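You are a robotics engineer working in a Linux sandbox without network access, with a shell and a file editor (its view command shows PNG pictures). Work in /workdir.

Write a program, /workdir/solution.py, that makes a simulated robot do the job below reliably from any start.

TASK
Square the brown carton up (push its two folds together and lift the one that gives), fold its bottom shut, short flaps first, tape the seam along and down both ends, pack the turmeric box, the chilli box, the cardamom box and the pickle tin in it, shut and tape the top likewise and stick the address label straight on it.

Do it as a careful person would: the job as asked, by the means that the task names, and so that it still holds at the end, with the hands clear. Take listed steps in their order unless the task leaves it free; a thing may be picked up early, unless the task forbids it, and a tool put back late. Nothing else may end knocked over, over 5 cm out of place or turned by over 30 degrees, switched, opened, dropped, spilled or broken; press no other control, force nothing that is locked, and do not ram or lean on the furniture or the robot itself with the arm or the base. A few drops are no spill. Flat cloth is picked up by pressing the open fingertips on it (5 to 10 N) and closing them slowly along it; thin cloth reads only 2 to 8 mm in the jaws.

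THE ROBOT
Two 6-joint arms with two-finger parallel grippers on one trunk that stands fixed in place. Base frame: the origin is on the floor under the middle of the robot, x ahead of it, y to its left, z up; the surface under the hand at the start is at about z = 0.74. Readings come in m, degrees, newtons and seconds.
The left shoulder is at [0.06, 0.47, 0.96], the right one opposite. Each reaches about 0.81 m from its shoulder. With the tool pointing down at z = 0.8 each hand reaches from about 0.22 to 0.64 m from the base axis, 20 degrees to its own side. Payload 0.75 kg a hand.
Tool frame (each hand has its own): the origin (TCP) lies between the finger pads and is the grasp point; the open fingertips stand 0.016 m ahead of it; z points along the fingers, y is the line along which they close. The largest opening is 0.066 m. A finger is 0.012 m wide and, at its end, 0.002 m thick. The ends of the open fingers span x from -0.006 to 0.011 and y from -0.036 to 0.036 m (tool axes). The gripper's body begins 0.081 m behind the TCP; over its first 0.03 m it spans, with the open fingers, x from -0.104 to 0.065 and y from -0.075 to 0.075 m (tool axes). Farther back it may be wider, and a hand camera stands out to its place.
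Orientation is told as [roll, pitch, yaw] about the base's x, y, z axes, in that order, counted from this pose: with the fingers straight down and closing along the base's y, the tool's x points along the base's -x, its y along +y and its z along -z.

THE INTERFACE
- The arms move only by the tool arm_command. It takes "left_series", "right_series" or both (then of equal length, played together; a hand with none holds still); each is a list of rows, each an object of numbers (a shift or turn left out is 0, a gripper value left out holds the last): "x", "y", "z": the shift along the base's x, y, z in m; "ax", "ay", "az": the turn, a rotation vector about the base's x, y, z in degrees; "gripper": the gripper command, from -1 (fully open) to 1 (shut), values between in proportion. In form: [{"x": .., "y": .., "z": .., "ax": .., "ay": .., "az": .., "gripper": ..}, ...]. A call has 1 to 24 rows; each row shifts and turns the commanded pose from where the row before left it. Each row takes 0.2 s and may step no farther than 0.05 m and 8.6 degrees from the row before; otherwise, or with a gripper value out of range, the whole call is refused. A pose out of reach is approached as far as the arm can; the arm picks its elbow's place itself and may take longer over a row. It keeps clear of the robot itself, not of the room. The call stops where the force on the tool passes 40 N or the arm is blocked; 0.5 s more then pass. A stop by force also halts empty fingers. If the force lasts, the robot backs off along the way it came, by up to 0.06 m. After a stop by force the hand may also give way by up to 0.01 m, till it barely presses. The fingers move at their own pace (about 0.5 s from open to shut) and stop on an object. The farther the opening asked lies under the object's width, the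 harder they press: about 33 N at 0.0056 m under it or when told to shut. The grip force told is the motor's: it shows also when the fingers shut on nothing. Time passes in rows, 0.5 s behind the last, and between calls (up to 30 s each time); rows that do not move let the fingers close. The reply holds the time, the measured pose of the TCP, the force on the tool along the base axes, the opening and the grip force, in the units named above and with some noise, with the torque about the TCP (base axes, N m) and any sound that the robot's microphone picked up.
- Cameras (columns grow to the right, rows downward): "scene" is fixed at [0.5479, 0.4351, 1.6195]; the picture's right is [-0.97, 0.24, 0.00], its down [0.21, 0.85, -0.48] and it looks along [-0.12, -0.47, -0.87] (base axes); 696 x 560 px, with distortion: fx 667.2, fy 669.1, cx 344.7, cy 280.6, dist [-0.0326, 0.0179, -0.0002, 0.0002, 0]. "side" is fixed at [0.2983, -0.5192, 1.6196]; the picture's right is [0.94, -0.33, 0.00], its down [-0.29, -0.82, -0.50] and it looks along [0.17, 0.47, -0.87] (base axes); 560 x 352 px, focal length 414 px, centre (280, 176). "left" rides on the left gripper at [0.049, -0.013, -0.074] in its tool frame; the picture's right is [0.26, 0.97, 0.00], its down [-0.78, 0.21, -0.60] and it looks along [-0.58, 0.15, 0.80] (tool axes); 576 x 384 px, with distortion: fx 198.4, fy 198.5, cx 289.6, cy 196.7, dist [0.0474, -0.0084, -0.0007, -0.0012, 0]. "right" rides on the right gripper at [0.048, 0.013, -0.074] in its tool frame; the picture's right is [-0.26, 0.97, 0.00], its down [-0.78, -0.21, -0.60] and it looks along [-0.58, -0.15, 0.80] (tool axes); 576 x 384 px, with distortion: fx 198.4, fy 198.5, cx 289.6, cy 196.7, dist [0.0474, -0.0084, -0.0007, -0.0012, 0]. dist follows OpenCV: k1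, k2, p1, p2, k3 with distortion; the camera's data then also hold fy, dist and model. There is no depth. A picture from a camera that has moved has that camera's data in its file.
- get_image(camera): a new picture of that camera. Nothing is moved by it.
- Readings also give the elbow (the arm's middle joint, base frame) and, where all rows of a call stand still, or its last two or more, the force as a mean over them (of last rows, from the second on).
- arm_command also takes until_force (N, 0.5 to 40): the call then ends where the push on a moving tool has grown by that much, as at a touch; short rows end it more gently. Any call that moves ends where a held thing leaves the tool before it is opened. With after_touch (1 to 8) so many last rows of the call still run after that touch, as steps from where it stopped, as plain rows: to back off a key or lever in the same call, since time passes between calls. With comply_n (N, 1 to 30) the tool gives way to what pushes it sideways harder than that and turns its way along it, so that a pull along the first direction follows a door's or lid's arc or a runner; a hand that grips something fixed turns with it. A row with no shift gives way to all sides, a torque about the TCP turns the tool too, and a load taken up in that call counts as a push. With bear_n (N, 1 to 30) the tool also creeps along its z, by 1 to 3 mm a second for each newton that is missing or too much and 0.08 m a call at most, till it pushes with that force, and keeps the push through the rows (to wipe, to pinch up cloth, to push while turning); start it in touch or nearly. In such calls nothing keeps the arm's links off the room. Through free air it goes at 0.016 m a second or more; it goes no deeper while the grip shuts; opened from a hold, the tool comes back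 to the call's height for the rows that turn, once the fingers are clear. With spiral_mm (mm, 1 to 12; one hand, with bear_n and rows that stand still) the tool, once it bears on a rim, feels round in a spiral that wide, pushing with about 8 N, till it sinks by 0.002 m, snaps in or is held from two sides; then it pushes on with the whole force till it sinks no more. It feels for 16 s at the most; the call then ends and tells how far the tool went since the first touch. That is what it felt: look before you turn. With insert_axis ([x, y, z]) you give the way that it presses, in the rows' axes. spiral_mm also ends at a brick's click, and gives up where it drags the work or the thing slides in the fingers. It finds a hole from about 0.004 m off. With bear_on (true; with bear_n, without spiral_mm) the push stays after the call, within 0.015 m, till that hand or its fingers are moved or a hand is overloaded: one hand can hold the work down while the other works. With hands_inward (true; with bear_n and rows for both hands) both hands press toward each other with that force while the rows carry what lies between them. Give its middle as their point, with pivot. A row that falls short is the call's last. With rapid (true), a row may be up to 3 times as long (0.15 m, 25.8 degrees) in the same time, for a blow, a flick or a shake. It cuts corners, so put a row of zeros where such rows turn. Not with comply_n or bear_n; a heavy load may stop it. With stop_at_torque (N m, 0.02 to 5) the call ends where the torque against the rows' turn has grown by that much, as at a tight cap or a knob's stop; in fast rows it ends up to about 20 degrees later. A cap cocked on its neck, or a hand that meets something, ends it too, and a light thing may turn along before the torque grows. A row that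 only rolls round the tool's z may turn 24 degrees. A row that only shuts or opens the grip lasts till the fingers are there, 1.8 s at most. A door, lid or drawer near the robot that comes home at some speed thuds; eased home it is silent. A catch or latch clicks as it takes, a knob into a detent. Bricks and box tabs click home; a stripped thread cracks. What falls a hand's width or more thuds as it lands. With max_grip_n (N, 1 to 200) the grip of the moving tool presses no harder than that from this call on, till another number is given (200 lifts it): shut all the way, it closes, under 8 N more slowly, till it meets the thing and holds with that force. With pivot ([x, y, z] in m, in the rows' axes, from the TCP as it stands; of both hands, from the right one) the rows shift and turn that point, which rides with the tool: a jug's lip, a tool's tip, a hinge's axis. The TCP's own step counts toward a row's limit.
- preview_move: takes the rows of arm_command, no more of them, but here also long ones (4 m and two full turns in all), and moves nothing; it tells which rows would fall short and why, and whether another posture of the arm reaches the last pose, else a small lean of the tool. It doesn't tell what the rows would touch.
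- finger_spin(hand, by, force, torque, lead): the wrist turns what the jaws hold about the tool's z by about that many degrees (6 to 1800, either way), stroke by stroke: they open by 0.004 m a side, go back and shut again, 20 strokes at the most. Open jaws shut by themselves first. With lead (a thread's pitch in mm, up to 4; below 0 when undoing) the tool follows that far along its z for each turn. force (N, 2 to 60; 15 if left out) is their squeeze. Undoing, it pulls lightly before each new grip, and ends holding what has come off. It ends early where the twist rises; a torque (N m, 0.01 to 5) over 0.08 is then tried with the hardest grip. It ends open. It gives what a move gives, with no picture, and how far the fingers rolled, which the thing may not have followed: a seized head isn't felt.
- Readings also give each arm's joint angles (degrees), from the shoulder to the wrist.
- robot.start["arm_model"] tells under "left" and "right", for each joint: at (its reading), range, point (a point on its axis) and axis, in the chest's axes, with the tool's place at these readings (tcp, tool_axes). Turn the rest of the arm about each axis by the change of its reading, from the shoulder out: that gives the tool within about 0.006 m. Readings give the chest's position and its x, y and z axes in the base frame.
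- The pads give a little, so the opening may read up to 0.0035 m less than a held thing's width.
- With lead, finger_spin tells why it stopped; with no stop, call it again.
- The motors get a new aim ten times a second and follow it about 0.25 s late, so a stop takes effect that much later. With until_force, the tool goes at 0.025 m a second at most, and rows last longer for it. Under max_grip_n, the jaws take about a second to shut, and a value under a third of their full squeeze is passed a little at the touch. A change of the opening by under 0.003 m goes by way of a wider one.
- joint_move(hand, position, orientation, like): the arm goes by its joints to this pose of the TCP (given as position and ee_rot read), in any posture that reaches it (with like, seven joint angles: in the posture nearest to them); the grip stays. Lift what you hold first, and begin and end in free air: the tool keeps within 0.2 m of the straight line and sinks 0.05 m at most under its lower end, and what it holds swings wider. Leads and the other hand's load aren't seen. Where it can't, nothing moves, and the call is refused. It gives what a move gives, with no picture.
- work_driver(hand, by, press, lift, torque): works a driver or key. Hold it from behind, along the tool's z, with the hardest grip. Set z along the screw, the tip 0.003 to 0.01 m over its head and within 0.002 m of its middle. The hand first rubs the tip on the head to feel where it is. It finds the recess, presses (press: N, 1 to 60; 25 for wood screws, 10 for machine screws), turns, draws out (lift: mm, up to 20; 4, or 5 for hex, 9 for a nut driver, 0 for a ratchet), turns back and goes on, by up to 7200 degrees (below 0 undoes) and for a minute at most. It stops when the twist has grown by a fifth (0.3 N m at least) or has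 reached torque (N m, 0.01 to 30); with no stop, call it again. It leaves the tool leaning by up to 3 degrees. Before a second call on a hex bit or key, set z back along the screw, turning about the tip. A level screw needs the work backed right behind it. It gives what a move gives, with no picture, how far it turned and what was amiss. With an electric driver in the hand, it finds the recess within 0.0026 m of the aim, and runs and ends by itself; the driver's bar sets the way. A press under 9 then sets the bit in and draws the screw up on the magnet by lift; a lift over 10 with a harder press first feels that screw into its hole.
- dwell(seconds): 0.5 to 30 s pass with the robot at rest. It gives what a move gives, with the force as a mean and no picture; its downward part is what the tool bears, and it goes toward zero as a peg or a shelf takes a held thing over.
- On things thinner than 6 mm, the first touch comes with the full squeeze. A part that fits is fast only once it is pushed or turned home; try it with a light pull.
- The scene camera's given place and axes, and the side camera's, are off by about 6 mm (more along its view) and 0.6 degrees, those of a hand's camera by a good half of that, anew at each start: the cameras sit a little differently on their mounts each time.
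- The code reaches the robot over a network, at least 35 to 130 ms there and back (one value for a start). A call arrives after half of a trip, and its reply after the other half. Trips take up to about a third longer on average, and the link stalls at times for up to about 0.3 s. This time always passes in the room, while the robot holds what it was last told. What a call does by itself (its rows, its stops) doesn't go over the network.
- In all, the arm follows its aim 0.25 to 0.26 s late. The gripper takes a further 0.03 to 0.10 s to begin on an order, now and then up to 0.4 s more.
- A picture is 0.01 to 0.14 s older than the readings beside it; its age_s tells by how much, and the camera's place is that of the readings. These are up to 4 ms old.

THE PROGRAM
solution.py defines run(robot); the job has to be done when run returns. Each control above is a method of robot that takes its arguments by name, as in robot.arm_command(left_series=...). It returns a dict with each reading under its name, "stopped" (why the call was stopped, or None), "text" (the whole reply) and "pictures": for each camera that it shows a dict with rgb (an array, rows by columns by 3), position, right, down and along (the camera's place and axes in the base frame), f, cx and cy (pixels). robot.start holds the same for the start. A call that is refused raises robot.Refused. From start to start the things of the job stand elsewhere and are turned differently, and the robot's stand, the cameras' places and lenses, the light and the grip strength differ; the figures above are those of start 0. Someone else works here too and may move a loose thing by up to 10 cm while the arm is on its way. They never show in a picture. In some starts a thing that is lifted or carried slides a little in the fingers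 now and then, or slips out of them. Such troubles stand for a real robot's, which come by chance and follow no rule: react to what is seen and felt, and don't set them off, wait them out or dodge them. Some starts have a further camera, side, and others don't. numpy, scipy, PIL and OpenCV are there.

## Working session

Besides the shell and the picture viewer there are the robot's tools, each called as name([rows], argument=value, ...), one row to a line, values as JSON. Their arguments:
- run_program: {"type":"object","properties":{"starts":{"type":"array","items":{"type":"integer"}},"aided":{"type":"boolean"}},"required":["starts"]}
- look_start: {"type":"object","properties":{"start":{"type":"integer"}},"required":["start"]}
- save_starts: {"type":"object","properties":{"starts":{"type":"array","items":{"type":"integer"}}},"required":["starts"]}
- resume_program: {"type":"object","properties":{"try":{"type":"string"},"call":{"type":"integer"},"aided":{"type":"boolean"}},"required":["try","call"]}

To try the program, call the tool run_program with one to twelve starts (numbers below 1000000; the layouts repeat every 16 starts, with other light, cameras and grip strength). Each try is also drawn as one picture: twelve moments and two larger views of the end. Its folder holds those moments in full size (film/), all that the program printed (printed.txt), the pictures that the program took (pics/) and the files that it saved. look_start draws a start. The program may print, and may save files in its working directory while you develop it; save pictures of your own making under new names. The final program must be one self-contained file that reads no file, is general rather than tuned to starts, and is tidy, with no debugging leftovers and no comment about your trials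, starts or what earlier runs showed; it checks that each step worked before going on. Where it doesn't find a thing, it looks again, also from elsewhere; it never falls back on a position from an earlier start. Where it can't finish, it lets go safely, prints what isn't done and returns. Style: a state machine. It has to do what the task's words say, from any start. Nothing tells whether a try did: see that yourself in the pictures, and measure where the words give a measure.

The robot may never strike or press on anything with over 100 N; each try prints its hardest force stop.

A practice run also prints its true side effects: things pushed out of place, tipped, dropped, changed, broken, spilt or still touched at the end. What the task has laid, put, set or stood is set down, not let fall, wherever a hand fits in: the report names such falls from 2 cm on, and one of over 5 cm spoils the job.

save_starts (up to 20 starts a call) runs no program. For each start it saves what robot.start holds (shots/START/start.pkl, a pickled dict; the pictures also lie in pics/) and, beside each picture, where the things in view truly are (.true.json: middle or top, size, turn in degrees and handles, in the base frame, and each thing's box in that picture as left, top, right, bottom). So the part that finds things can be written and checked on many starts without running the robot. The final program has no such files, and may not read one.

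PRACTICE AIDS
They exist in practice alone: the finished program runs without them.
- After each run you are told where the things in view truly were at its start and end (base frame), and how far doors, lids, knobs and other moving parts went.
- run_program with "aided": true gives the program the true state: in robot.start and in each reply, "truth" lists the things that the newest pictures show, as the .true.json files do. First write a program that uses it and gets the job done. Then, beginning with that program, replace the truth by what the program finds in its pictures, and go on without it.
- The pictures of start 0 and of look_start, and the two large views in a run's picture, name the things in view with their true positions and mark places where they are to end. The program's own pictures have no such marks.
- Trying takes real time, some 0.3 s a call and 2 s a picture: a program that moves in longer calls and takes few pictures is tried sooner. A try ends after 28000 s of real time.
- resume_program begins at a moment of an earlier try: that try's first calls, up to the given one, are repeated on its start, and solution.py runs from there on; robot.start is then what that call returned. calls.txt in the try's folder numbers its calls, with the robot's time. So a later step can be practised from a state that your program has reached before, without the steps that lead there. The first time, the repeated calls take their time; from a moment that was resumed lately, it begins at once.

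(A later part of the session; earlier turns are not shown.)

```bash
cd /workdir; cat src/40_sight.py
```

```text
# ---------------------------------------------------------------- sight

def ramp(value, low, high):
    return np.clip((value - low) / (high - low), 0, 1)


# How well a colour fits each kind, from 0 to 1. It is given by its logarithmic brightness, its
# red over green and its green over blue, each less that of the table.
KINDS = {
    "card": lambda v, r, y: (ramp(r * 0.65 + y * 0.75, 0.09, 0.19) * ramp(r, 0.02, 0.07) * ramp(r, 0.6, 0.5)
                             * ramp(y, 0.9, 0.7) * ramp(v, -1.9, -1.6)),
    "tape": lambda v, r, y: ramp(r * 0.5 + y * 0.85, 0.36, 0.5) * ramp(r, 0.85, 0.7) * ramp(r, 0.1, 0.2),
    "red": lambda v, r, y: ramp(r - 0.6 * np.maximum(y, 0), 0.2, 0.55) * ramp(v, -2.6, -2.3),
    "yellow": lambda v, r, y: ramp(y - 1.8 * np.maximum(r, 0), 0.1, 0.45) * ramp(r, -0.15, -0.05) * ramp(v, -2.2, -1.9),
    "green": lambda v, r, y: ramp(-r, 0.12, 0.35) * ramp(y, -0.2, -0.05) * ramp(v, -2.4, -2.1),
    "tin": lambda v, r, y: ramp(-y - r * 0.5, 0.03, 0.13) * ramp(-r, 1.2, 1.0),
    "paper": lambda v, r, y: ramp(v, -0.65, -0.3) * ramp(r * 0.65 + y * 0.75, 0.14, 0.02),
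    "dark": lambda v, r, y: ramp(-v, 0.45, 0.75) * ramp(r * 0.65 + y * 0.75, 0.06, -0.02) * ramp(r, -0.5, -0.35)
    * ramp(y, -0.65, -0.5),
    "table": lambda v, r, y: ramp(np.hypot(r, y), 0.12, 0.07) * ramp(v, -0.6, -0.4),
}

Marks = namedtuple("Marks", "solid local pixels normals sigma tried")


class Camera:
    """How a camera truly sits, as a shift and turn in its own axes, and the table's colour in it."""
    SPREAD = vec(0.006, 0.006, 0.01, 0.6, 0.6, 0.6)

    def __init__(self, name, arm=None):
        self.name, self.arm = name, arm
        self.seat, self.white = np.zeros(6), None
        self.spread = self.SPREAD * (0.6 if arm else 1)

    def balance(self, views, points):
        """Take the commonest light, pale colour at the points as the table's."""
        seen = [(view, view.project(points)) for view in views if view.camera is self]
        colours = np.log(np.vstack([cv2.blur(view.colours(pixels), (2, 2))[view.holds(pixels)]
                                    for view, pixels in seen]) + 6)
        tints = colours - colours.mean(axis=1, keepdims=True)
        tinted, blue = np.ptp(tints, axis=1), colours[:, 2]
        chosen = tinted < np.median(tinted[blue >= np.percentile(blue, 75)]) + 0.12
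        chosen &= blue > np.percentile(blue, 90) - 0.3
        unclipped = colours.max(axis=1) < np.log(256)
        if unclipped[chosen].mean() > 0.1:
            chosen &= unclipped
        self.white = np.median(tints[chosen], axis=0) + np.median(colours[chosen].mean(axis=1))


class View:
    """One picture."""

    def __init__(self, camera, picture):
        self.camera = camera
        self.screens = ()  # boxes that may hide what is looked for
        self.rgb = np.asarray(picture["rgb"], np.float32)
        self.given = vec(*picture["position"]), np.column_stack([picture[k] for k in ("right", "down", "along")])
        self.focal = vec(picture["f"], picture.get("fy", picture["f"]))
        self.centre = vec(picture["cx"], picture["cy"])
        self.lens = vec(*picture.get("dist", np.zeros(5)))
        if camera.arm:
            self.angles = camera.arm.reading
            self.hand_as_read = camera.arm.chain(self.angles)[2:]
        self.locate()

    def locate(self):
        """Work out the true place and axes from the present calibration."""
        place, axes = self.given
        if self.camera.arm:
            self.hand = self.camera.arm.chain(self.angles + self.camera.arm.offset)[2:]
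            twist = self.hand[1] @ self.hand_as_read[1].T
            place, axes = self.hand[0] + twist @ (place - self.hand_as_read[0]), twist @ axes
        self.place, self.axes = place + axes @ self.camera.seat[:3], axes @ turn(self.camera.seat[3:])

    def project(self, points):
        seen = (points - self.place) @ self.axes
        x, y = np.moveaxis(seen[..., :2] / np.maximum(seen[..., 2:], 1e-3), -1, 0)
        k1, k2, p1, p2, k3 = self.lens
        r2 = np.minimum(x * x + y * y, 4)
        gain, xy = 1 + r2 * (k1 + r2 * (k2 + r2 * k3)), np.clip(x * y, -2, 2)
        return self.centre + self.focal * np.stack([x * gain + 2 * p1 * xy + p2 * (r2 + 2 * np.minimum(x * x, 4)),
                                                    y * gain + 2 * p2 * xy + p1 * (r2 + 2 * np.minimum(y * y, 4))], -1)

    def holds(self, pixels, margin=3):
        return np.all((pixels > margin) & (pixels < vec(*self.rgb.shape[1::-1]) - 1 - margin), axis=-1)

    def shows(self, points):
        return np.all([self.holds(self.project(points))] + [~box.hit(self.place, points, 1) for box in self.screens], axis=0)

    def colours(self, pixels):
        """The colours at a table of pixel places."""
        return cv2.remap(self.rgb, np.clip(pixels, -9, 9999).astype(np.float32), None, cv2.INTER_LINEAR,
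                         borderMode=cv2.BORDER_REPLICATE)

    def likeness(self, kind, colours):
        red, green, blue = np.moveaxis(np.log(colours + 6) - self.camera.white, -1, 0)
        return KINDS[kind]((red + green + blue) / 3, red - green, green - blue)

    def tint_step(self, points, outwards):
        """For rows of four points on a face of card: how far the inner two differ in tint from the outer; NaN where hidden."""
        pixels = self.project(points)
        colours = self.colours(pixels)
        tints = np.diff(np.log(colours + 6))
        plain = self.holds(pixels) & (self.likeness("dark", colours) < 0.5)
        plain[:, ::3] &= self.likeness("card", colours[:, ::3]) > 0.6
        facing = unit(self.place - points[0, 0]) @ outwards > 0.2
        steps = np.linalg.norm(tints[:, 1:3] - tints[:, ::3].mean(axis=1, keepdims=True), axis=2).min(axis=1)
        return np.where(plain.all(axis=1) & facing, steps, np.nan)

    def outline(self, solids):
        """Points on the outline of the coloured solids: solid, place in it, place, tangent and way out."""
        found = []
        for index, (kind, solid) in enumerate(solids):
            spacing = max(0.003, 4 * norm(solid.middle - self.place) / self.focal[0], solid.half.max() / 15)
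            local, tangents = solid.outline(self.place, spacing)
            points = solid.at(local)
            out = np.cross(tangents, points - self.place)
            out *= (np.sign(np.sum(out * (points - solid.middle), axis=1)) / np.linalg.norm(out, axis=1))[:, None]
            free = self.shows(points)
            for other_kind, other in solids:
                if other is not solid and other_kind == kind:
                    free &= ~other.hit(self.place, points + out * 0.001)
            found.append((np.full(free.sum(), index), local[free], points[free], tangents[free], out[free]))
        return [np.concatenate(column) for column in zip(*found)]

    def find_edges(self, solids, reach):
        """Look across the solids' outline, as far as `reach`, for where their colour ends."""
        solid, local, points, tangents, out = self.outline(solids)
        if not len(solid):
            return Marks(solid, local, local[:, :2], local[:, :2], local[:, 0], 0)
        pixels = self.project(points)
        normals = (self.project(points + tangents * 1e-4) - pixels)[:, ::-1] * vec(1, -1)
        normals /= np.linalg.norm(normals, axis=1, keepdims=True) + 1e-12
        scale = np.sum((self.project(points + out * 1e-4) - pixels) * normals, axis=1) / 1e-4
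        normals, scale = normals * np.sign(scale)[:, None], np.abs(scale)
        stride = normals * np.maximum(0.5, reach * scale / 12)[:, None]
        colours = self.colours(pixels[:, None] + np.arange(-18, 19)[:, None] * stride[:, None])
        like, dark = np.zeros(colours.shape[:2]), self.likeness("dark", colours)
        kinds = np.array([kind for kind, _ in solids])[solid]
        for kind in set(kinds):
            like[kinds == kind] = self.likeness(kind, colours[kinds == kind])
        steps = np.arange(-12, 13)
        fall = np.stack([like[:, k + 13:k + 18].mean(axis=1) - like[:, k + 19:k + 24].mean(axis=1) for k in steps], 1)
        shiny = np.log(colours[kinds == "tin"] + 20)  # shows any colour, so any sharp step counts
        fall[kinds == "tin"] = np.tanh(np.linalg.norm(shiny[:, 4:-8] - shiny[:, 8:-4], axis=2) / 0.4)
        best = np.argmax(fall - np.abs(steps) / 60, axis=1)
        rows, window = np.arange(len(best))[:, None], best[:, None] + np.arange(13)
        near = colours[rows, window]
        contrast = near[:, :4].mean(axis=1) - near[:, -4:].mean(axis=1)
        slope = np.maximum(np.einsum("nkc,nc->nk", near[:, 1:-3] - near[:, 3:-1], contrast), 0) ** 2 + 1e-6
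        pixels = pixels + stride * (steps[best] + slope @ np.arange(-4, 5) / slope.sum(axis=1))[:, None]
        within, without = dark[:, 12:18].mean(axis=1), dark[:, 19:25].mean(axis=1)
        clear = np.select([kinds == "paper", kinds == "tin"], [within < 0.8, without < 0.5], within + without < 0.5)
        good = (fall[rows[:, 0], best] > 0.4) & self.holds(pixels)
        good &= (kinds == "paper") | (dark[rows, window[:, 8:]].mean(axis=1) < 0.4)
        return Marks(solid[good], local[good], pixels[good], normals[good], np.hypot(0.5, scale[good] * 0.0008),
                     int(np.sum(clear | good)))

    def misfit(self, solids, marks):
        """How far the solids' outline lies from the marks, in standard errors."""
        middles, spans = (np.array(column)[marks.solid] for column in zip(*[(s.middle, s.axes * s.half) for _, s in solids]))
        pixels = self.project(middles + np.einsum("nij,nj->ni", spans, marks.local))
        return np.sum((pixels - marks.pixels) * marks.normals, axis=1) / marks.sigma


class Fit(namedtuple("Fit", "values doubt support count")):
    """Values with their standard errors; the share of the outline in plain view, and the points, that lie on edges."""

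    @property
    def merit(self):
        return self.count * self.support

    @property
    def sure(self):
        return self.support > (0.35 if self.count > 120 else 0.5) and self.count >= 20 and self.doubt[:2].max() < 0.003


def fit(build, start, spread, views, reaches, guess=None):
    """Adjust the values that `build` makes coloured solids from, till their outlines lie on edges in the views."""
    start, spread = np.asarray(start, float), np.asarray(spread, float)
    moved = np.zeros(len(start)) if guess is None else (guess - start) / spread
    for reach in reaches:
        solids = build(start + moved * spread)
        marks = [view.find_edges(solids, reach) for view in views]

        def misfit(change):
            changed = build(start + (moved + change) * spread)
            return np.concatenate([view.misfit(changed, m) for view, m in zip(views, marks)])
        errors, change = misfit(0), np.zeros(len(start))
        slopes = np.column_stack([(misfit(d) - errors) / 0.01 for d in np.eye(len(start)) * 0.01])
        for tolerance in np.geomspace(reach / 0.0015, max(1.5, reach / 0.008), 6):
            weights = 0.15 / (1 + ((errors + slopes @ change) / tolerance) ** 2) ** 2
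            normal = (slopes.T * weights) @ slopes + np.eye(len(start))
            change = -np.linalg.solve(normal, (slopes.T * weights) @ errors + moved)
        moved += change
    count = int(np.sum(np.abs(errors + slopes @ change) < 2.5))
    return Fit(start + moved * spread, np.sqrt(np.diag(np.linalg.inv(normal))) * spread,
               count / (sum(m.tried for m in marks) + 5), count)



class Eyes:
    """The cameras, and finding things with them."""
    CELL = 0.004  # of the maps that are searched

    def __init__(self, body):
        self.body = body
        arms = {arm.name: arm for arm in body.arms}
        self.cameras = {name: Camera(name, arms.get(name))
                        for name in sorted({"scene", *arms, *body.robot.start["pictures"]})}

    def look(self, *arms, fixed=True):
        """New views from the hands of these arms and from the fixed cameras."""
        return [View(camera, self.body.robot.get_image(camera=name)["pictures"][name])
                for name, camera in self.cameras.items() if (camera.arm in arms if camera.arm else fixed)]

    def balance(self, views, points):
        for camera in self.cameras.values():
            camera.balance(views, points)

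    def grid(self, area, height):
        x, y = np.meshgrid(*[np.arange(low, high, self.CELL) for low, high in area])
        return np.dstack([x, y, np.full(x.shape, height)])

    @staticmethod
    def overlay(views, points, kind):
        """What the views agree on at a grid of points: a colour, and edges as numbers of twice their slope's angle."""
        colour, edges, plain, held = 0, 0, 0.3, 0.5
        for view in views:
            colours, inside = view.colours(view.project(points)), view.shows(points)
            weight = inside * (1 if kind in ("tin", "paper") else 1 - view.likeness("dark", colours))
            down, across = np.gradient(np.log(colours + 20), axis=(0, 1))
            edge = np.sum((across + 1j * down) ** 2, axis=2)
            colour, plain = colour + weight * view.likeness(kind, colours), plain + weight
            edges, held = edges + inside * edge / (np.abs(edge) + 0.01), held + inside
        return colour / plain - 0.3 * ramp(plain, 0.3, 1), edges / held

    def find_table(self, things, views):
        """The table's near and left edge: the plainest straight lines beyond the things on it."""
        height, near, left = things[0].table, min(thing.x for thing in things), max(thing.y for thing in things)
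        points = self.grid(((0.16, near - 0.01), (-0.7, left)), height)
        lines = self.overlay(views, points, "card")[1].real.mean(axis=0)
        near = points[0, lines.argmax(), 0] if lines.max() > 0.2 else near - 0.03
        points = self.grid(((near, near + 0.2), (left + 0.02, left + 0.3)), height)
        lines = -self.overlay(views, points, "card")[1].real.mean(axis=1)
        return Table(height, near, points[lines.argmax(), 0, 1] if lines.max() > 0.12 else left + 0.03)

    def guesses(self, thing, views, area, others=()):
        """Where the views, laid over each other at the thing's height, show its colour and outline; best first."""
        kind, patch = thing.patch()
        points = self.grid(area, patch.middle[2] + (0 if kind == "card" else patch.half[2]))
        colour, edges = self.overlay(views, points, kind)
        free = np.all([box.distance(points) > 0.01 for box in others] + [points[..., 0] > 0], axis=0)
        reach = self.CELL * (norm(patch.half[:2]) // self.CELL + 3)
        near, found = self.grid([(-reach, reach + 1e-6)] * 2, 0), []
        for yaw in thing.YAWS:
            turned = replace(thing, x=0, y=0, yaw=yaw)
            patch = turned.patch()[1]
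            face = ramp(-patch._replace(middle=NONE, half=patch.half + UP).distance(near), -self.CELL, self.CELL)
            down, across = np.gradient(face)
            rim = (across + 1j * down) ** 2
            score = free * (cv2.filter2D(colour, -1, face / face.sum()) / 2 + (
                cv2.filter2D(edges.real, -1, rim.real) + cv2.filter2D(edges.imag, -1, rim.imag)) / np.abs(rim).sum())
            x, y, _ = points[np.unravel_index(score.argmax(), score.shape)] - patch.middle
            found.append((score.max(), replace(turned, x=x, y=y)))
        return [guess for _, guess in sorted(found, key=lambda item: -item[0])]

    @staticmethod
    def refine(thing, views, reaches=(0.016, 0.008, 0.004)):
        found = fit(lambda values: thing.with_values(values).solids(), thing.values, thing.spread, views, reaches)
        return thing.with_values(found.values), found

    def search(self, thing, views, area, others=()):
        """The thing where it fits the views best, and that fit."""
        near, found = self.refine(thing, views)
        if found.sure and found.support > 0.75:
            return near, found
        fits = [self.refine(guess, views, (0.03, 0.016, 0.008, 0.004))
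                for guess in [thing] + self.guesses(thing, views, area, others)[:7]]
        far, best = max(fits, key=lambda pair: pair[1].merit)
        if best.merit < 1.1 * found.merit:
            return near, found
        return replace(far, yaw=thing.yaw + wrap(far.yaw - thing.yaw, thing.PERIOD)), best

    def calibrate(self, things, views, reaches):
        """Fit the joints' offsets, the cameras' seats, the table's height and the things to all views at once."""
        arms, cameras = self.body.arms, list(self.cameras.values())

        def placed(values):
            parts = iter(np.split(values, np.cumsum([6] * (2 + len(cameras)) + [3] * len(things))))
            for arm in arms:
                arm.offset = next(parts)
            for camera in cameras:
                camera.seat = next(parts)
            for view in views:
                view.locate()
            return [replace(thing.with_values(part), table=values[-1]) for thing, part in zip(things, parts)]
        known = ([(np.zeros(6), arm.OFFSET_SPREAD, arm.offset) for arm in arms]
                 + [(np.zeros(6), camera.spread, camera.seat) for camera in cameras]
                 + [(thing.values, thing.spread, thing.values) for thing in things] + [([TABLE], [0.004], [things[0].table])])
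        start, spread, guess = map(np.concatenate, zip(*known))
        found = fit(lambda values: [solid for thing in placed(values) for solid in thing.solids()],
                    start, spread, views, reaches, guess)
        return placed(found.values), found
```

```bash
cd /workdir; for s in 53 55 61 57; do echo "--- $s"; grep "m .* tape_left_end" runs/072_start$s/log.txt | tail -n +6 | awk 'NR%5==3||NR%5==4' | cut -c1-210; done
```

```text
--- 53
   m 691 tape_left_end:1955 | l (460 -50 850) e(-2 2 0) F[0 -2 22] w10.0 q5=65 T-0.09 | r (376 -20 831) e(0 1 2) F[-3 20 -10] w21.0 q5=-53 T0.76
   m 692 tape_left_end:1957 | r (380 -27 801) e(4 -6 2) F[-6 -3 2] w22.4 q5=-54 T0.89
   m 784 tape_left_end:1955 | l (459 -52 850) e(-3 1 0) F[4 -5 19] w9.4 q5=65 T0.05 | r (390 -32 831) e(14 -11 2) F[0 18 -9] w22.6 q5=-52 T0.85
   m 785 tape_left_end:1957 | r (392 -36 799) e(16 -15 1) F[-6 -2 2] w23.1 q5=-54 T0.85
   m 885 tape_left_end:1955 | l (462 -53 850) e(-1 4 0) F[-4 0 21] w10.0 q5=64 T-0.02 | r (390 -37 829) e(14 -10 0) F[-2 18 -10] w24.7 q5=-50 T0.92
   m 886 tape_left_end:1957 | r (390 -39 797) e(14 -13 0) F[-6 -2 3] w25.3 q5=-52 T0.98
--- 55
   m 686 tape_left_end:1955 | l (459 -53 850) e(-2 2 0) F[4 -5 22] w9.0 q5=62 T-0.02 | r (384 -33 826) e(10 -11 -2) F[0 17 -10] w24.3 q5=-51 T0.69
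   m 687 tape_left_end:1957 | r (384 -34 797) e(10 -12 0) F[-4 -5 1] w24.2 q5=-52 T0.70
--- 61
   m 681 tape_left_end:1955 | l (466 -54 851) e(-1 1 0) F[-1 0 20] w10.2 q5=63 T0.06 | r (384 -26 829) e(3 -4 0) F[-2 19 -11] w21.9 q5=-55 T0.70
   m 682 tape_left_end:1957 | r (393 -34 799) e(12 -13 1) F[-4 -7 2] w23.2 q5=-56 T0.52
--- 57
   m 650 tape_left_end:1955 | l (454 -54 852) e(-3 0 1) F[1 -2 22] w9.7 q5=61 T-0.09 | r (374 -28 831) e(6 -6 2) F[-2 23 -9] w21.2 q5=-63 T0.89
   m 651 tape_left_end:1957 | r (379 -34 801) e(12 -12 2) F[-4 -8 3] w21.9 q5=-63 T0.82
```

```bash
cd /workdir; cat dev/f1.py; python3 dev/f1.py 072_start53 072_start55 072_start61 072_start57
```

```text
import sys
exec(open('/workdir/dev/J.py').read())
rows=[]
for a in sys.argv[1:]:
    run,_,ks=a.partition(':')
    cs=[int(l.split()[1]) for l in logline(run,'  tape_gaps ')]; verd=[l.split(' ',4)[4].split('cpu')[0] for l in logline(run,'  tape_gaps ')]
    for k in ([int(x) for x in ks.split(',')] if ks else range(len(cs))):
        im=np.clip(faces(run,cs[k],1100),0,255).astype(np.uint8)[20:-20].copy(); cv2.putText(im,'%s #%d %s'%(run[4:],k,verd[k].replace('the ','')),(110,12),0,.4,(255,255,255),1); rows.append(np.pad(im,((2,2),(4,4),(0,0))))
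while len(rows)%3: rows.append(rows[0]*0)
cv2.imwrite('/workdir/v/a.png',np.vstack([np.hstack(rows[i:i+3]) for i in range(0,len(rows),3)])[...,::-1])
```

View /workdir/v/a.png

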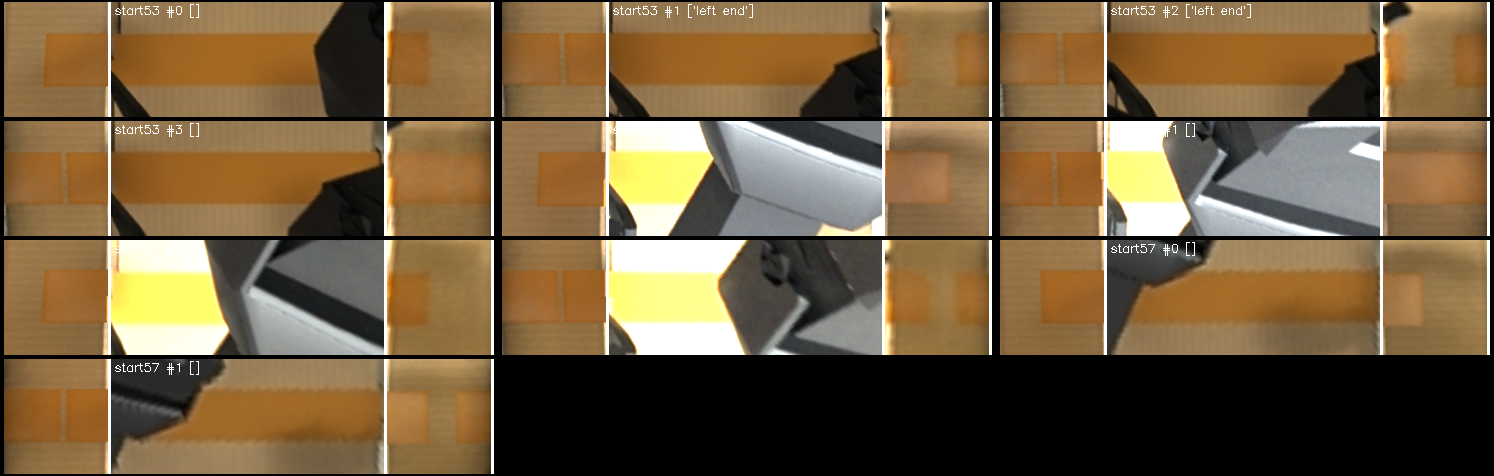

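```bash
cd /workdir; awk '/== stand/,/== shut/' runs/072_start53/log.txt | cut -c1-230 | head -40; grep -h "XX" runs/068_*/log.txt runs/072_*/log.txt runs/064_*/log.txt | sed "s/:[0-9]*'/'/g" | sort | uniq -c | sort -rn | cut -c1-220
```

```text
== stand call 111 t 184.5 cpu 17
   a 116 carry_carton:1583 l (419 -8 860) e(1 0 2) [34 53 89 -66 -70 -58] 10.7s
   a 118 carry_carton:1583 r (383 -354 866) e(0 2 -2) [-17 39 125 76 93 -71] 6.0s
  see 122 carton moved 0.3 Tube (391 -276) yaw -5.8 corner 72.4 sup 0.70 n 299 doubt (5 6) cpu 0.9  | true (401 -155 742) y-95.0 t0 lw=72
   m 123 carry_carton:1584 | l (414 -34 854) e(-2 -1 -4) F[-3 9 1] w60.4 q5=-67 T0.04 | r (391 -280 869) e(0 0 1) F[4 -6 -5] w59.9 q5=89 T0.03
   m 125 carry_carton:1585 | l (390 -62 901) e(5 5 -6) F[4 -3 -6] w60.4 q5=-26 T-0.06 | r (504 -279 899) e(-2 4 -7) F[-11 -4 3] w59.9 q5=105 T-0.08
   m 126 carry_carton:1587 | l (377 -46 875) e(2 2 -1) F[4 -6 -5] w60.4 q5=-33 T-0.02 | r (514 -303 868) e(-1 -3 -8) F[-10 2 3] w59.9 q5=106 T-0.14
   m 127 carry_carton:1588 | l (366 -20 884) e(4 3 0) F[4 -6 -5] w60.4 q5=-36 T-0.06 | r (527 -331 875) e(-2 -5 -9) F[-14 0 3] w59.9 q5=110 T-0.15
  see 131 carton NOT SURE Carton (442 -86) yaw -62.2 corner 87.7 flaps [0 0 0 0] sup 0.21 n 98 doubt (8 19) cpu 1.2  | true (473 -187 742) y-63.0 t0 lw=79
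  XX Trouble('the carton is not in sight') ['stand:2151', 'stand_up:1613', 'carry_carton:1589', 'see:1269']
== recover call 131 t 218.0 cpu 20
   m 133 let_go:2275 | r (527 -332 873) e(-1 -6 -11) F[-12 1 3] w66.2 q5=111 T-0.01
   m 134 retreat:434 | r (541 -355 881) e(0 -3 -10) F[-15 2 3] w66.2 q5=115 T-0.07
   m 135 let_go:2275 | l (365 -19 884) e(2 4 0) F[3 -5 -5] w66.2 q5=-36 T-0.11
   m 136 retreat:434 | l (336 41 906) e(5 3 4) F[3 -5 -5] w66.2 q5=-40 T0.04
== judge_opening call 159 t 251.0 cpu 46
== stand call 159 t 251.0 cpu 46
   a 164 carry_carton:1583 l (408 -57 861) e(0 -1 3) [53 48 101 -11 -58 -87] 33.1s
   a 166 carry_carton:1583 r (567 -368 868) e(1 0 0) [-12 57 76 82 96 -40] 6.1s
  see 170 carton moved 1.0 Tube (530 -296) yaw 27.1 corner 72.3 sup 0.79 n 340 doubt (5 4) cpu 0.1  | true (473 -186 742) y-63.0 t0 lw=72
   m 171 carry_carton:1584 | l (422 -77 855) e(3 1 -2) F[-10 15 3] w60.1 q5=-53 T0.15 | r (534 -303 870) e(2 -3 3) F[10 -8 -5] w60.1 q5=89 T0.06
   m 173 carry_carton:1585 | l (387 -66 902) e(2 1 -4) F[2 -2 -6] w60.0 q5=-25 T0.11 | r (505 -286 905) e(-1 -3 -1) F[-9 -7 2] w59.8 q5=106 T-0.22
   m 174 carry_carton:1587 | l (378 -48 877) e(3 0 1) F[5 -6 -5] w60.0 q5=-32 T-0.02 | r (515 -301 876) e(-1 0 0) F[-4 1 2] w59.8 q5=107 T0.04
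   m 175 carry_carton:1588 | l (364 -24 888) e(2 -1 4) F[3 -5 -6] w60.0 q5=-34 T-0.09 | r (528 -329 883) e(-1 -2 -1) F[-14 1 2] w59.8 q5=111 T-0.09
  see 179 carton moved 9.2 Carton (413 -186) yaw 24.8 corner 92.8 flaps [2 -1 -1 0] sup 0.76 n 344 doubt (2 4) cpu 0.1  | true (334 -227 876) y-64.0 t90 lw=92
== place_carton call 179 t 307.2 cpu 48
== shut call 179 t 307.2 cpu 48
     11   XX Trouble('the tape does not hold the flaps') ['check_tape', 'tape_gaps']
     10   XX Trouble('the carton is not in sight') ['check_turn', 'taped_side', 'look_at_ends']
      6   XX Trouble('the right arm has no way to the carton') ['check_tape', 'bring_back', 'shift_carton', 'carry_carton', 'reach_both', 'reach', 'approach']
      6   XX Trouble('the pickle tin cannot be taken') ['pack']
      5   XX Trouble('a move was stopped') ['shut', 'fold_short_flaps', 'move_both', 'move']
      5   XX Trouble('a move was stopped') ['pack', 'put_inside', 'correct', 'move']
      4   XX Trouble('the feeder is not in sight') ['label', 'take_label', 'reach_one', 'reach', 'see']
      4   XX Trouble('the carton was not found') ['recover']
      2   XX Trouble('the carton is not in sight') ['stand', 'stand_up', 'carry_carton', 'see']
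      2   XX Trouble('the carton is not in sight') ['square_up', 'bend_square', 'see']
      2   XX Trouble('a move was stopped') ['pack', 'bring_back', 'shift_carton', 'carry_carton', 'move_both', 'move']
      2   XX Trouble('a move leads out of reach') ['square_up', 'bend_square', 'move_both', 'move']
      1   XX Trouble('the right arm has no way to the carton') ['place_carton', 'shift_carton', 'carry_carton', 'reach_both', 'reach', 'approach']
      1   XX Trouble('the pickle tin is not in sight') ['make_room', '_far', 'draw_near', 'drag', 'see']
      1   XX Trouble('the pickle tin is not in sight') ['make_room', '_far', 'drag', 'see']
      1   XX Trouble('the label is not in the jaws') ['label', 'stick_label']
      1   XX Trouble('the carton is not in sight') ['pack', 'put_inside', 'reach_one', 'reach', 'see']
      1   XX Trouble('the cardamom box is not in sight') ['make_room', '_far', 'draw_near', 'drag', 'see']
      1   XX Trouble('a move was stopped') ['tape', 'take_gun', 'move']
      1   XX Trouble('a move was stopped') ['square_up', 'open_flat', 'move']
      1   XX Trouble('a move was stopped') ['square_up', 'bend_square', 'move_both', 'move']
      1   XX Trouble('a move was stopped') ['pack', 'lift_good', 'move_one', 'move']
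```

```bash
cd /workdir; cat dev/b.sh; cat dev/ed.py; cat dev/shim.py | cut -c1-240; cat dev/x27.py
```

```text
#!/bin/bash
# b.sh 'python tail' [run_dir:call ...] : builds solution.py = src + shim + tail (+ embedded checkpoints)
cd /workdir; X=$1; shift; cat src/*.py dev/shim.py > solution.py; if [ -f "$X" ]; then cat $X; else echo "$X"; fi >> solution.py
python3 - "$@" >> solution.py <<'P'
import sys,base64
print('RESUME =',[base64.b64encode(open('/workdir/runs/%s/ck_%s.pkl'%tuple(a.split(':')),'rb').read()).decode() for a in sys.argv[1:]])
P
python3 -m py_compile solution.py
import glob
def sub(a,b):
    hits=[(f,open(f).read()) for f in glob.glob('/workdir/src/*.py')]; hits=[(f,s) for f,s in hits if a in s]
    assert len(hits)==1 and hits[0][1].count(a)==1,(a,[(f,s.count(a)) for f,s in hits]); f,s=hits[0]; open(f,'w').write(s.replace(a,b))
def redef(name,new):
    """replace a whole def (with its decorators) by new text"""
    import ast
    found=[]
    for f in glob.glob('/workdir/src/*.py'):
        s=open(f).read()
        for top in ast.parse(s).body:
            for n,full in [(top,getattr(top,'name',''))]+[(m,top.name+'.'+getattr(m,'name','')) for m in (top.body if isinstance(top,ast.ClassDef) else [])]:
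                if full==name or full.endswith('.'+name): found.append((f,s,n))
    assert len(found)==1,(name,len(found)); f,s,n=found[0]; L=s.split('\n'); a=min([n.lineno]+[d.lineno for d in n.decorator_list])-1
    new=new.strip('\n'); L[a:n.end_lineno+(0 if new else 1)]=new.split('\n') if new else []; open(f,'w').write('\n'.join(L))

# ======================= DEV ONLY
import pickle, base64, json, time, traceback, sys, functools
np.set_printoptions(precision=4, suppress=True, linewidth=170)
LOG = open('log.txt', 'w'); CALL0 = 0; JOB = None; STOP = lambda job, name, n: False
def log(*a): print(*a, file=LOG); LOG.flush()
def mm(v): return '(' + ' '.join('%d' % round(x * 1000) for x in v) + ')'
def ii(v): return '[' + ' '.join('%d' % round(x) for x in v) + ']'
class Rec:
    def __init__(s, r): s._r = r; s.start = r.start; s.Refused = r.Refused; s.n = 0; s.truth = {}; s.last = r.start
    def __getattr__(s, n):
        def f(**k):
            t0 = s.last.get('t', 0); o = getattr(s._r, n)(**k); s.n += 1
            if 'left_position' in o: s.last = o
            rows = len(k.get('left_series') or k.get('right_series') or [])
            if o.get('stopped') or (rows and o['t'] - t0 < .2 * rows): log('  !!', n, s.n + CALL0, o.get('t'), str(o.get('stopped'))[:150], '|', '' if o.get('stopped') else o['text'][-350:].replace('\n', ' '))
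            if o.get('heard'): log('  heard', s.n + CALL0, str(o['heard'])[:200])
            for t in o.get('truth') or []: s.truth[t['name']] = t
            if n == 'get_image' and 'DRY' not in globals():
                with open('shots.pkl', 'ab') as fh: pickle.dump(dict(call=s.n + CALL0, camera=k['camera'], pic={a: (cv2.imencode('.png', b)[1] if a == 'rgb' else b) for a, b in o['pictures'][k['camera']].items()}, truth=o.get('truth'), read
            return o
        return f
def call(): return JOB.body.robot.n + CALL0
def brief(t):
    return '%s %s yaw %.1f' % (type(t).__name__, mm(t.foot[:2]), t.yaw) + (' corner %.1f flaps %s' % (t.corner, ii(t.flaps)) if isinstance(t, Carton) else ' corner %.1f' % t.corner if isinstance(t, Tube) else '')
def true_text(name):
    th = JOB.body.robot.truth; s = ''
    if name == 'carton':
        for n in sorted(th):
            if 'now' in th[n] and 'carton' in n and ('wall' not in n or 'left' in n) and abs(th[n]['now']) > 2: s += ' %s=%d' % (''.join(w[0] for w in n.split()[2:]), th[n]['now'])
    t = th.get({'carton': 'brown carton', 'gun': 'red tape gun', 'feeder': 'address label'}.get(name, name))
    JOB.body.robot.truth = {}
    return (' | true %s y%s t%s' % (mm(t['centre']), t.get('yaw'), t.get('tilt')) if t else '') + s
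def patch(cls, name):
    def deco(f):
        old = getattr(cls, name)
        @functools.wraps(old)
        def new(self, *a, **k): return f(lambda: old(self, *a, **k), self, *a, **k)
        setattr(cls, name, new)
    return deco
def caller():
    return next((f'{f.name}:{f.lineno}' for f in traceback.extract_stack()[::-1] if f.name not in ('caller', 'new', '_', '<lambda>', 'move', 'move_one', 'move_both', 'reach', 'reach_one', 'reach_both', '<dictcomp>', 'see', 'approach', '<lis
@patch(Body, 'move')
def _(do, b, left=None, right=None, **k):
    who = caller()
    try: return do()
    finally:
        if not who.startswith('correct'):
            log('   m', call(), who, *['| %s %s e%s F%s w%.1f q5=%d T%.2f' % (a.name[0], mm(a.now.place), mm(a.now.place - a.goal.place), ii(b.robot.last[a.name + '_ft_force']), a.width * 1000, a.reading[4], vec(*b.robot.last[a.name + '_tor
@patch(Body, 'approach')
def _(do, b, arm, *a, **k):
    t = b.time; r = do(); log('   a', call(), caller(), arm.name[0], mm(arm.now.place), 'e' + mm(arm.now.place - arm.goal.place), ii(arm.reading), '%.1fs' % (b.time - t)); return r
@patch(Eyes, 'search')
def _(do, e, thing, *a, **k):
    t = time.process_time(); seen, f = do(); e.last = 'sup %.2f n %d doubt %s cpu %.1f' % (f.support, f.count, mm(f.doubt[:2] * 10), time.process_time() - t); e.seen = seen
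    if JOB and not JOB.things: log('  found', getattr(seen, 'name', ''), brief(seen), e.last)
    return seen, f
@patch(Bench, 'update')
def _(do, j, name, views):
    r = do(); log('  see', call(), name, 'NOT SURE' if r is None else 'moved %.1f' % (r * 1000), brief(j.eyes.seen), j.eyes.last, true_text(name)); return r
for _n in ('see_gun_in_hand', 'see_label', 'tape_gaps', 'taped_side', 'squaring_site', 'take_label'):
    @patch(Job, _n)
    def _(do, j, *a, _n=_n, **k):
        t = time.process_time(); r = do()
        log('  ' + _n, call(), {'see_gun_in_hand': lambda: (mm(j.jaws.at(Gun.ROLLER)), ii(rotvec(j.jaws.axes @ np.diag([1, -1, -1]))), 'at', mm((j.right.now.place - j.carton.at(0, 0, 0)) @ np.column_stack([j.carton.along, j.carton.across, U
class _U(pickle.Unpickler):
    def find_class(s, m, n): return globals()[n] if n in globals() and not m.startswith(('numpy', 'builtins', 'collections', 'scipy')) else super().find_class(m, n)
class Halt(Exception): pass
SEEN = Counter()
for _n in [n for n in vars(Job) if callable(getattr(Job, n)) and n[0] != '_' and n not in ('park', 'let_go', 'see_gun_in_hand', 'see_label', 'tape_gaps', 'taped_side', 'squaring_site', 'take_label')]:
    @patch(Job, _n)
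    def _(do, j, _n=_n):
        global FIRST
        if FIRST: name, FIRST = FIRST, None; return getattr(j, name)
        r = j.body.robot; SEEN[_n] += 1; log('==', _n, 'call', call(), 't', j.body.time, 'cpu %.0f' % time.process_time())
        c = call(); j.body.robot = None; pickle.dump((c, j, {k: v for k, v in r.last.items() if k not in ('pictures', 'truth')}, _n), open('ck_%d.pkl' % c, 'wb')); j.body.robot = r
        if STOP(j, _n, SEEN[_n]): raise Halt
        try: return do()
        except Exception as e: log('  XX', repr(e), [f'{f.name}:{f.lineno}' for f in traceback.extract_tb(e.__traceback__) if f.name not in ('new', '_', '<lambda>')]); raise
        finally:
            if _n == 'find_things': log('  table', mm(j.table), [a.offset.round(1) for a in j.arms], *['\n    %s %s' % (n, brief(t)) for n, t in j.things.items()])
FIRST = None; _run, _Job = run, Job
def run(robot):
    global CALL0, JOB, FIRST
    import io, types
    m = types.ModuleType(__name__); m.__dict__.update(globals()); sys.modules.setdefault(__name__, m); sys.modules[__name__].__dict__.update(globals())
    robot = Rec(robot)
    if 'left_position' not in robot.start: robot.start = robot.last = robot.dwell(seconds=.5)
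    if robot.start['t'] > 1:
        q = lambda d: vec(*d['left_joint angles'], *d['right_joint angles'], d['t'] / 10)
        CALL0, JOB, _, FIRST = min((_U(io.BytesIO(base64.b64decode(v))).load() for v in RESUME), key=lambda a: norm(q(a[2]) - q(robot.start)))
        JOB.body.robot = robot; JOB.body.take(robot.start)
        for a in JOB.arms: a.__dict__ = dict(Arm(a.name).__dict__, **a.__dict__)
        robot.start = dict(robot.start, pictures={}); JOB.__dict__ = dict(Job(robot).__dict__, **JOB.__dict__)
    else: JOB = Job(robot)
    Job.__new__ = lambda *a: JOB; Job.__init__ = lambda *a: None
    try: _run(robot)
    except Halt: print('halted')
    log('== END call', call(), 't', JOB.body.time)
@patch(Arm, 'first_possible')
def _(do, a, paths, boxes=()):
    r = do()
    if boxes: log('  way', [p is r for p in paths].index(True))
    return r
@patch(View, 'tint_step')
def _(do, v, p, o):
    r = do()
    if np.isfinite(r).any() and 'DRY' not in globals(): log('    tint', v.camera.name, ii(o * 10), ' '.join('-' if x != x else '%d' % (x * 100) for x in r))
    return r
_fit = fit
def fit(*a, **k):
    global LASTFIT
    LASTFIT = _fit(*a, **k); return LASTFIT
LASTFIT = Fit(0, 0, 0, 0)
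STOP = lambda j,n,k: (n=='recover' and k>4) or j.body.time>1600 or (n=='tape' and k>4)
_turn_over = Job.turn_over
def _topple(j):
    k = int(abs(j.body.robot.start['left_position'][0]) * 10000) % 7
    if k < 2 and not hasattr(j, 'toppled'):
        j.toppled = True; print('forced topple', 2 * k - 1); j.stand_up(j.packing_place, 2 * k - 1)
    else: _turn_over(j)
CartonWork.turn_over = _topple
_dn = GoodsWork.draw_near
def _far(j):
    g = max(j.goods, key=lambda g: g.x)
    if not hasattr(j, 'pushed') and g.x > .547:
        j.pushed = True
        for d, a in product((.085, .07), (0, -20, 20, -40)):
            for arm in j.arms:
                if clearance(g.balls() + (*heading(a) * d, 0), j.obstacles(g.name, 'table')) > .01 and j.body.choose(arm, j.ways_to_drag(g.name, arm, heading(a) * d), g.name):
                    print('forced away', g.name, arm.name, d, a); j.drag(g.name, arm, heading(a) * d); j.body.rest(arm); return True
    j.pushed = True
    return _dn(j)
GoodsWork.draw_near = _far
```

```bash
cd /workdir; ls bak; grep -A22 "def at_end" runs/068_start28/solution.py | head -30;  grep -A28 "def tube_grips" runs/068_start28/solution.py; for r in runs/072_* runs/068_* runs/064_*; do echo -n "${r:5}: "; awk '/== stand/,/== (place|recover)/' $r/log.txt | grep "m .*carry\|see" | head -6 | awk '/ m /{n++; if(n<=2) printf "%s", $0} / see /{s=$0} END{print " ", substr(s, index(s,"corner"), 11), substr(s,index(s,"lw="))}' | sed -E 's/ m [0-9]+ carry_carton:[0-9]+//g; s/\([0-9]{3} -?[0-9]+ [0-9]+\) //g; s/ w[0-9.]+ q5=-?[0-9]+ T-?[0-9.]+//g; s/  */ /g'; done
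```

```text
shim.py
shim_old.py
src_048
src_054
src_056
src_058
src_059
src_060
src_064
src_068
src_072
x1.py
    def at_end(arm, middle, along, tilt, roll, gap=0.0, slant=0, opening=0.06):
        """A hand that presses both fingertips on its end of the carton, or stands off from it by a gap."""
        inwards = arm.sign * along
        axes = about_z(-arm.sign * slant) @ leaning(inwards, tilt) @ about_z(arm.sign * roll)
        return Goal(middle - inwards * (Carton.LENGTH / 2 + 0.002 + gap), axes, opening, NONE if gap else inwards * 4.5)

    def carry_carton(self, plan, new):
        """Follow a plan that closes in on the carton, carries it till it stands as `new` does, and lets it go."""
        pairs = self.reach_both(plan)
        self.move_both(pairs[1:3], step=0.006)
        self.move_both(pairs[3:-2], step=0.012)
        self.things["carton"] = new
        self.move_both(pairs[-2:], step=0.006)
        self.body.move(*(arm.first_possible([[arm.back(0.03)], [arm.goal]]) for arm in self.arms))
        self.see("carton")

    def tube_grips(self, tube, arm):
        """Ways to press the opened carton square between level hands, one finger over the other, and to lift it."""
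        middle = tube.at(tube.LONG / 2, 0, 0.123 + arm.sign * 0.005)
        overhang = max(arm.sign * tube.SHORT * cos(tube.corner), 0)
        for slant, roll in product((0, 18, 32), (-90, 90)):
            yield [self.at_end(arm, middle + UP * up, tube.along, 90, roll, gap, slant)
                   for up, gap in ((0, 0.025 + overhang), (0, 1e-4), (0, 0), (0.04, 0))], roll
    def tube_grips(self, tube, arm):
        """Ways to press the opened carton square between level hands, one finger over the other, and to lift it."""
        middle = tube.at(tube.LONG / 2, 0, 0.123 + arm.sign * 0.005)
        overhang = max(arm.sign * tube.SHORT * cos(tube.corner), 0)
        for slant, roll in product((0, 18, 32), (-90, 90)):
            yield [self.at_end(arm, middle + UP * up, tube.along, 90, roll, gap, slant)
                   for up, gap in ((0, 0.025 + overhang), (0, 1e-4), (0, 0), (0.04, 0))], roll

    def stand_up(self):
        """Stand the opened carton on its top flaps."""
        tube, new = self.carton, self.work_place

        def plan(arm):
            goal = partial(self.at_end, arm)
            last = new.foot + new.across * (0.034 + arm.sign * 0.005) + UP * tube.HALF_HEIGHT
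            high = new.foot + vec(0.01, 0, 0.21)
            for gripping, roll in self.tube_grips(tube, arm):
                rolling = carried(goal(high + UP * arm.sign * 0.005, LEFT, 90, roll), high, (NONE, LEFT * 90))
                yield gripping + rolling + [goal(last + UP * up, new.along, 75, roll + 90, gap)
                                            for up, gap in ((0.03, 0), (0, 0), (0, 0.02))]
        self.carry_carton(plan, new)

    def shift_carton(self, place):
        """Take the carton by its ends, square it, and put it at a place. A hand that cannot face its end slants, shut."""
        c = self.carton
        place = replace(place, yaw=np.clip(place.yaw, c.yaw - 35, c.yaw + 35))

        def plan(arm):
            first = c.at(0, 0, -0.03)
072_start47:  | l e(1 2 -3) F[-3 8 -1] | r e(0 1 4) F[2 -7 -2] | l e(7 5 -1) F[2 1 -2] | r e(-1 0 0) F[-7 -5 3] corner 93.0 lw=92
072_start48:  | l e(1 0 -2) F[-7 11 3] | r e(2 0 -1) F[-5 -8 2] | l e(2 2 -8) F[2 -3 -7] | r e(3 0 -2) F[-10 -6 2] corner 91.8 lw=90
072_start49:  | l e(-1 0 -1) F[-4 8 3] | r e(0 -1 2) F[2 -5 -4] | l e(7 2 5) F[4 0 -3] | r e(0 -5 -2) F[-9 -6 6] corner 92.1 lw=91
072_start50:  | l e(-2 -1 -3) F[-7 12 4] | r e(0 1 2) F[3 -8 -4] | l e(3 0 1) F[4 -2 -4] | r e(0 -2 -4) F[-8 -7 3] corner 90.8 lw=91
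072_start51:  | l e(3 3 -5) F[-3 10 2] | r e(0 -2 -7) F[-4 -9 4] | l e(2 0 -3) F[6 -6 -5] | r e(-9 16 -6) F[-10 -2 3] corner 91.0 lw=45
072_start52:  | l e(1 2 -2) F[-6 12 2] | r e(1 1 3) F[2 -8 -1] | l e(5 5 -2) F[4 -1 -7] | r e(1 -3 -9) F[-10 -7 2] corner 93.8 lw=92
072_start53:  | l e(-2 -1 -4) F[-3 9 1] | r e(0 0 1) F[4 -6 -5] | l e(5 5 -6) F[4 -3 -6] | r e(-2 4 -7) F[-11 -4 3] corner 87.7 lw=79
072_start54:  | l e(1 0 -5) F[0 6 0] | r e(2 0 -1) F[2 -7 -4] | l e(2 5 -12) F[3 -4 -7] | r e(-1 1 -3) F[-10 -5 2] corner 92.5 lw=91
072_start55:  | l e(3 1 0) F[-5 11 3] | r e(5 0 4) F[-6 -6 -1] | l e(7 4 0) F[3 -2 -6] | r e(4 -4 -9) F[-9 -7 2] corner 93.5 lw=92
072_start57:  | l e(-3 -2 0) F[-6 14 4] | r e(0 -3 2) F[4 -8 -6] | l e(1 -1 -1) F[3 -3 -6] | r e(-1 -5 -8) F[-9 -6 2] corner 92.3 lw=91
072_start59:  | l e(2 0 -3) F[-3 9 2] | r e(2 -1 -3) F[-5 -9 4] | l e(3 2 -10) F[3 -2 -7] | r e(1 -3 -8) F[-8 -7 2] corner 90.5 lw=90
072_start61:  | l e(-1 -1 -1) F[-5 9 2] | r e(0 -2 0) F[1 -8 -4] | l e(1 1 -2) F[4 -3 -6] | r e(1 -1 -4) F[-8 -6 2] corner 91.7 lw=90
068_start28:  | l e(-4 -1 -3) F[-3 9 0] | r e(1 2 1) F[5 -6 -6] | l e(1 2 -4) F[3 -3 -6] | r e(0 1 -9) F[-8 -4 3] corner 92.2 lw=90
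068_start29:  | l e(1 -1 -2) F[-4 11 2] | r e(-1 -1 0) F[2 -8 -5] | l e(3 2 -5) F[3 -2 -6] | r e(1 -4 -3) F[-7 -6 2] corner 91.5 lw=90
068_start30:  | l e(-1 2 -4) F[-4 8 0] | r e(-2 2 1) F[7 -6 -4] | l e(2 3 -6) F[3 -3 -6] | r e(-2 0 -3) F[-9 -5 2] corner 91.7 lw=92
068_start31:  | l e(-1 -1 -4) F[-3 9 2] | r e(1 0 2) F[4 -5 -4] | l e(-1 0 -10) F[3 -2 -7] | r e(1 -2 -4) F[-7 -5 2] corner 90.9 lw=91
068_start32:  | l e(0 -1 -2) F[-6 10 3] | r e(0 0 -2) F[-5 -9 3] | l e(2 2 -7) F[3 -3 -7] | r e(1 -1 -3) F[-10 -6 1] corner 91.6 lw=90
068_start33:  | l e(2 1 -2) F[-6 14 4] | r e(0 1 0) F[4 -10 -6] | l e(4 2 -3) F[3 -2 -6] | r e(0 -3 -8) F[-9 -6 2] corner 91.3 lw=91
068_start34:  | l e(-6 -2 1) F[-3 7 4] | r e(-1 0 1) F[5 -7 -5] | l e(-3 1 -3) F[4 -3 -6] | r e(-2 0 -9) F[-8 -5 1] corner 88.1 lw=89
068_start36:  | l e(1 2 -1) F[-4 10 2] | r e(-1 0 1) F[-1 -6 -2] | l e(4 3 -3) F[4 -2 -5] | r e(-1 -4 -8) F[-11 -6 2] corner 92.0 lw=91
068_start39:  | l e(0 -1 -2) F[-6 10 4] | r e(1 -1 -2) F[-5 -6 4] | l e(4 3 -6) F[4 -2 -7] | r e(1 -3 -7) F[-8 -6 1] corner 92.1 lw=91
068_start43:  | l e(-2 -2 -4) F[-6 11 3] | r e(3 -3 3) F[-2 -7 -1] | l e(-1 1 -11) F[4 -4 -6] | r e(2 -2 -3) F[-8 -6 2] corner 92.9 lw=91
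068_start56:  | l e(-4 2 -4) F[-4 13 3] | r e(-1 1 0) F[5 -9 -6] | l e(1 3 -4) F[3 -2 -6] | r e(-1 -2 -8) F[-8 -6 3] corner 92.3 lw=92
068_start58:  | l e(-1 0 -7) F[-5 10 0] | r e(-1 1 4) F[8 -7 -3] | l e(5 3 -3) F[4 -2 -5] | r e(0 -1 -1) F[-9 -6 3] corner 94.1 lw=93
064_start16:  | l e(0 -1 -5) F[-5 13 3] | r e(1 -1 -2) F[-7 -10 3] | l e(3 1 -10) F[3 -2 -7] | r e(1 -2 -4) F[-8 -6 1] corner 91.3 lw=90
064_start17:  | l e(0 0 0) F[-4 12 3] | r e(-3 -1 2) F[1 -7 -4] | l e(5 4 0) F[4 -3 -6] | r e(-1 -3 -8) F[-8 -6 2] corner 90.2 lw=91
064_start18:  | l e(-3 -2 0) F[-4 10 2] | r e(1 0 0) F[5 -6 -5] | l e(1 1 -4) F[3 -3 -7] | r e(2 0 -7) F[-9 -5 2] corner 90.9 lw=90
064_start19:  | l e(-1 -2 0) F[-6 9 5] | r e(0 -1 -2) F[-3 -7 1] | l e(2 2 -4) F[3 -3 -6] | r e(1 0 -6) F[-8 -5 2] corner 91.3 lw=90
064_start20:  | l e(3 4 -3) F[-6 11 2] | r e(0 2 -2) F[-8 -8 5] | l e(3 4 -9) F[4 0 -8] | r e(1 -2 -4) F[-10 -8 2] corner 90.3 lw=90
064_start21:  | l e(-2 -1 -2) F[-5 12 3] | r e(1 0 1) F[-5 -9 1] | l e(4 1 7) F[1 -2 -2] | r e(-1 -3 -9) F[-8 -6 3] corner 92.2 lw=90
064_start22:  | l e(-3 0 -4) F[-4 7 1] | r e(-1 1 1) F[1 -7 -2] | l e(-2 3 -12) F[3 -2 -7] | r e(0 2 -2) F[-10 -4 2] corner 91.9 lw=90
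064_start23:  | l e(0 0 -1) F[-4 13 3] | r e(3 -2 2) F[-6 -8 0] | l e(1 0 -2) F[3 -1 -6] | r e(1 -6 -8) F[-8 -7 2] corner 92.7 lw=92
064_start24:  | l e(-4 -1 -3) F[-6 13 4] | r e(-1 -1 0) F[3 -7 -5] | l e(2 1 -2) F[4 -3 -5] | r e(-1 -3 -8) F[-8 -6 2] corner 90.3 lw=91
064_start25:  | l e(1 0 -2) F[-6 14 3] | r e(0 -1 2) F[5 -9 -7] | l e(4 2 -5) F[3 -2 -6] | r e(-1 -4 -6) F[-8 -7 2] corner 93.1 lw=92
064_start26:  | l e(0 0 -5) F[-4 10 3] | r e(-1 2 -1) F[6 -8 -6] | l e(3 2 -4) F[3 1 -3] | r e(0 -1 -4) F[-8 -6 4] corner 93.0 lw=92
064_start27:  | l e(1 0 -2) F[-3 9 2] | r e(1 -1 0) F[-4 -7 4] | l e(0 2 -10) F[3 -3 -6] | r e(2 -1 -4) F[-7 -6 2] corner 91.2 lw=90
```

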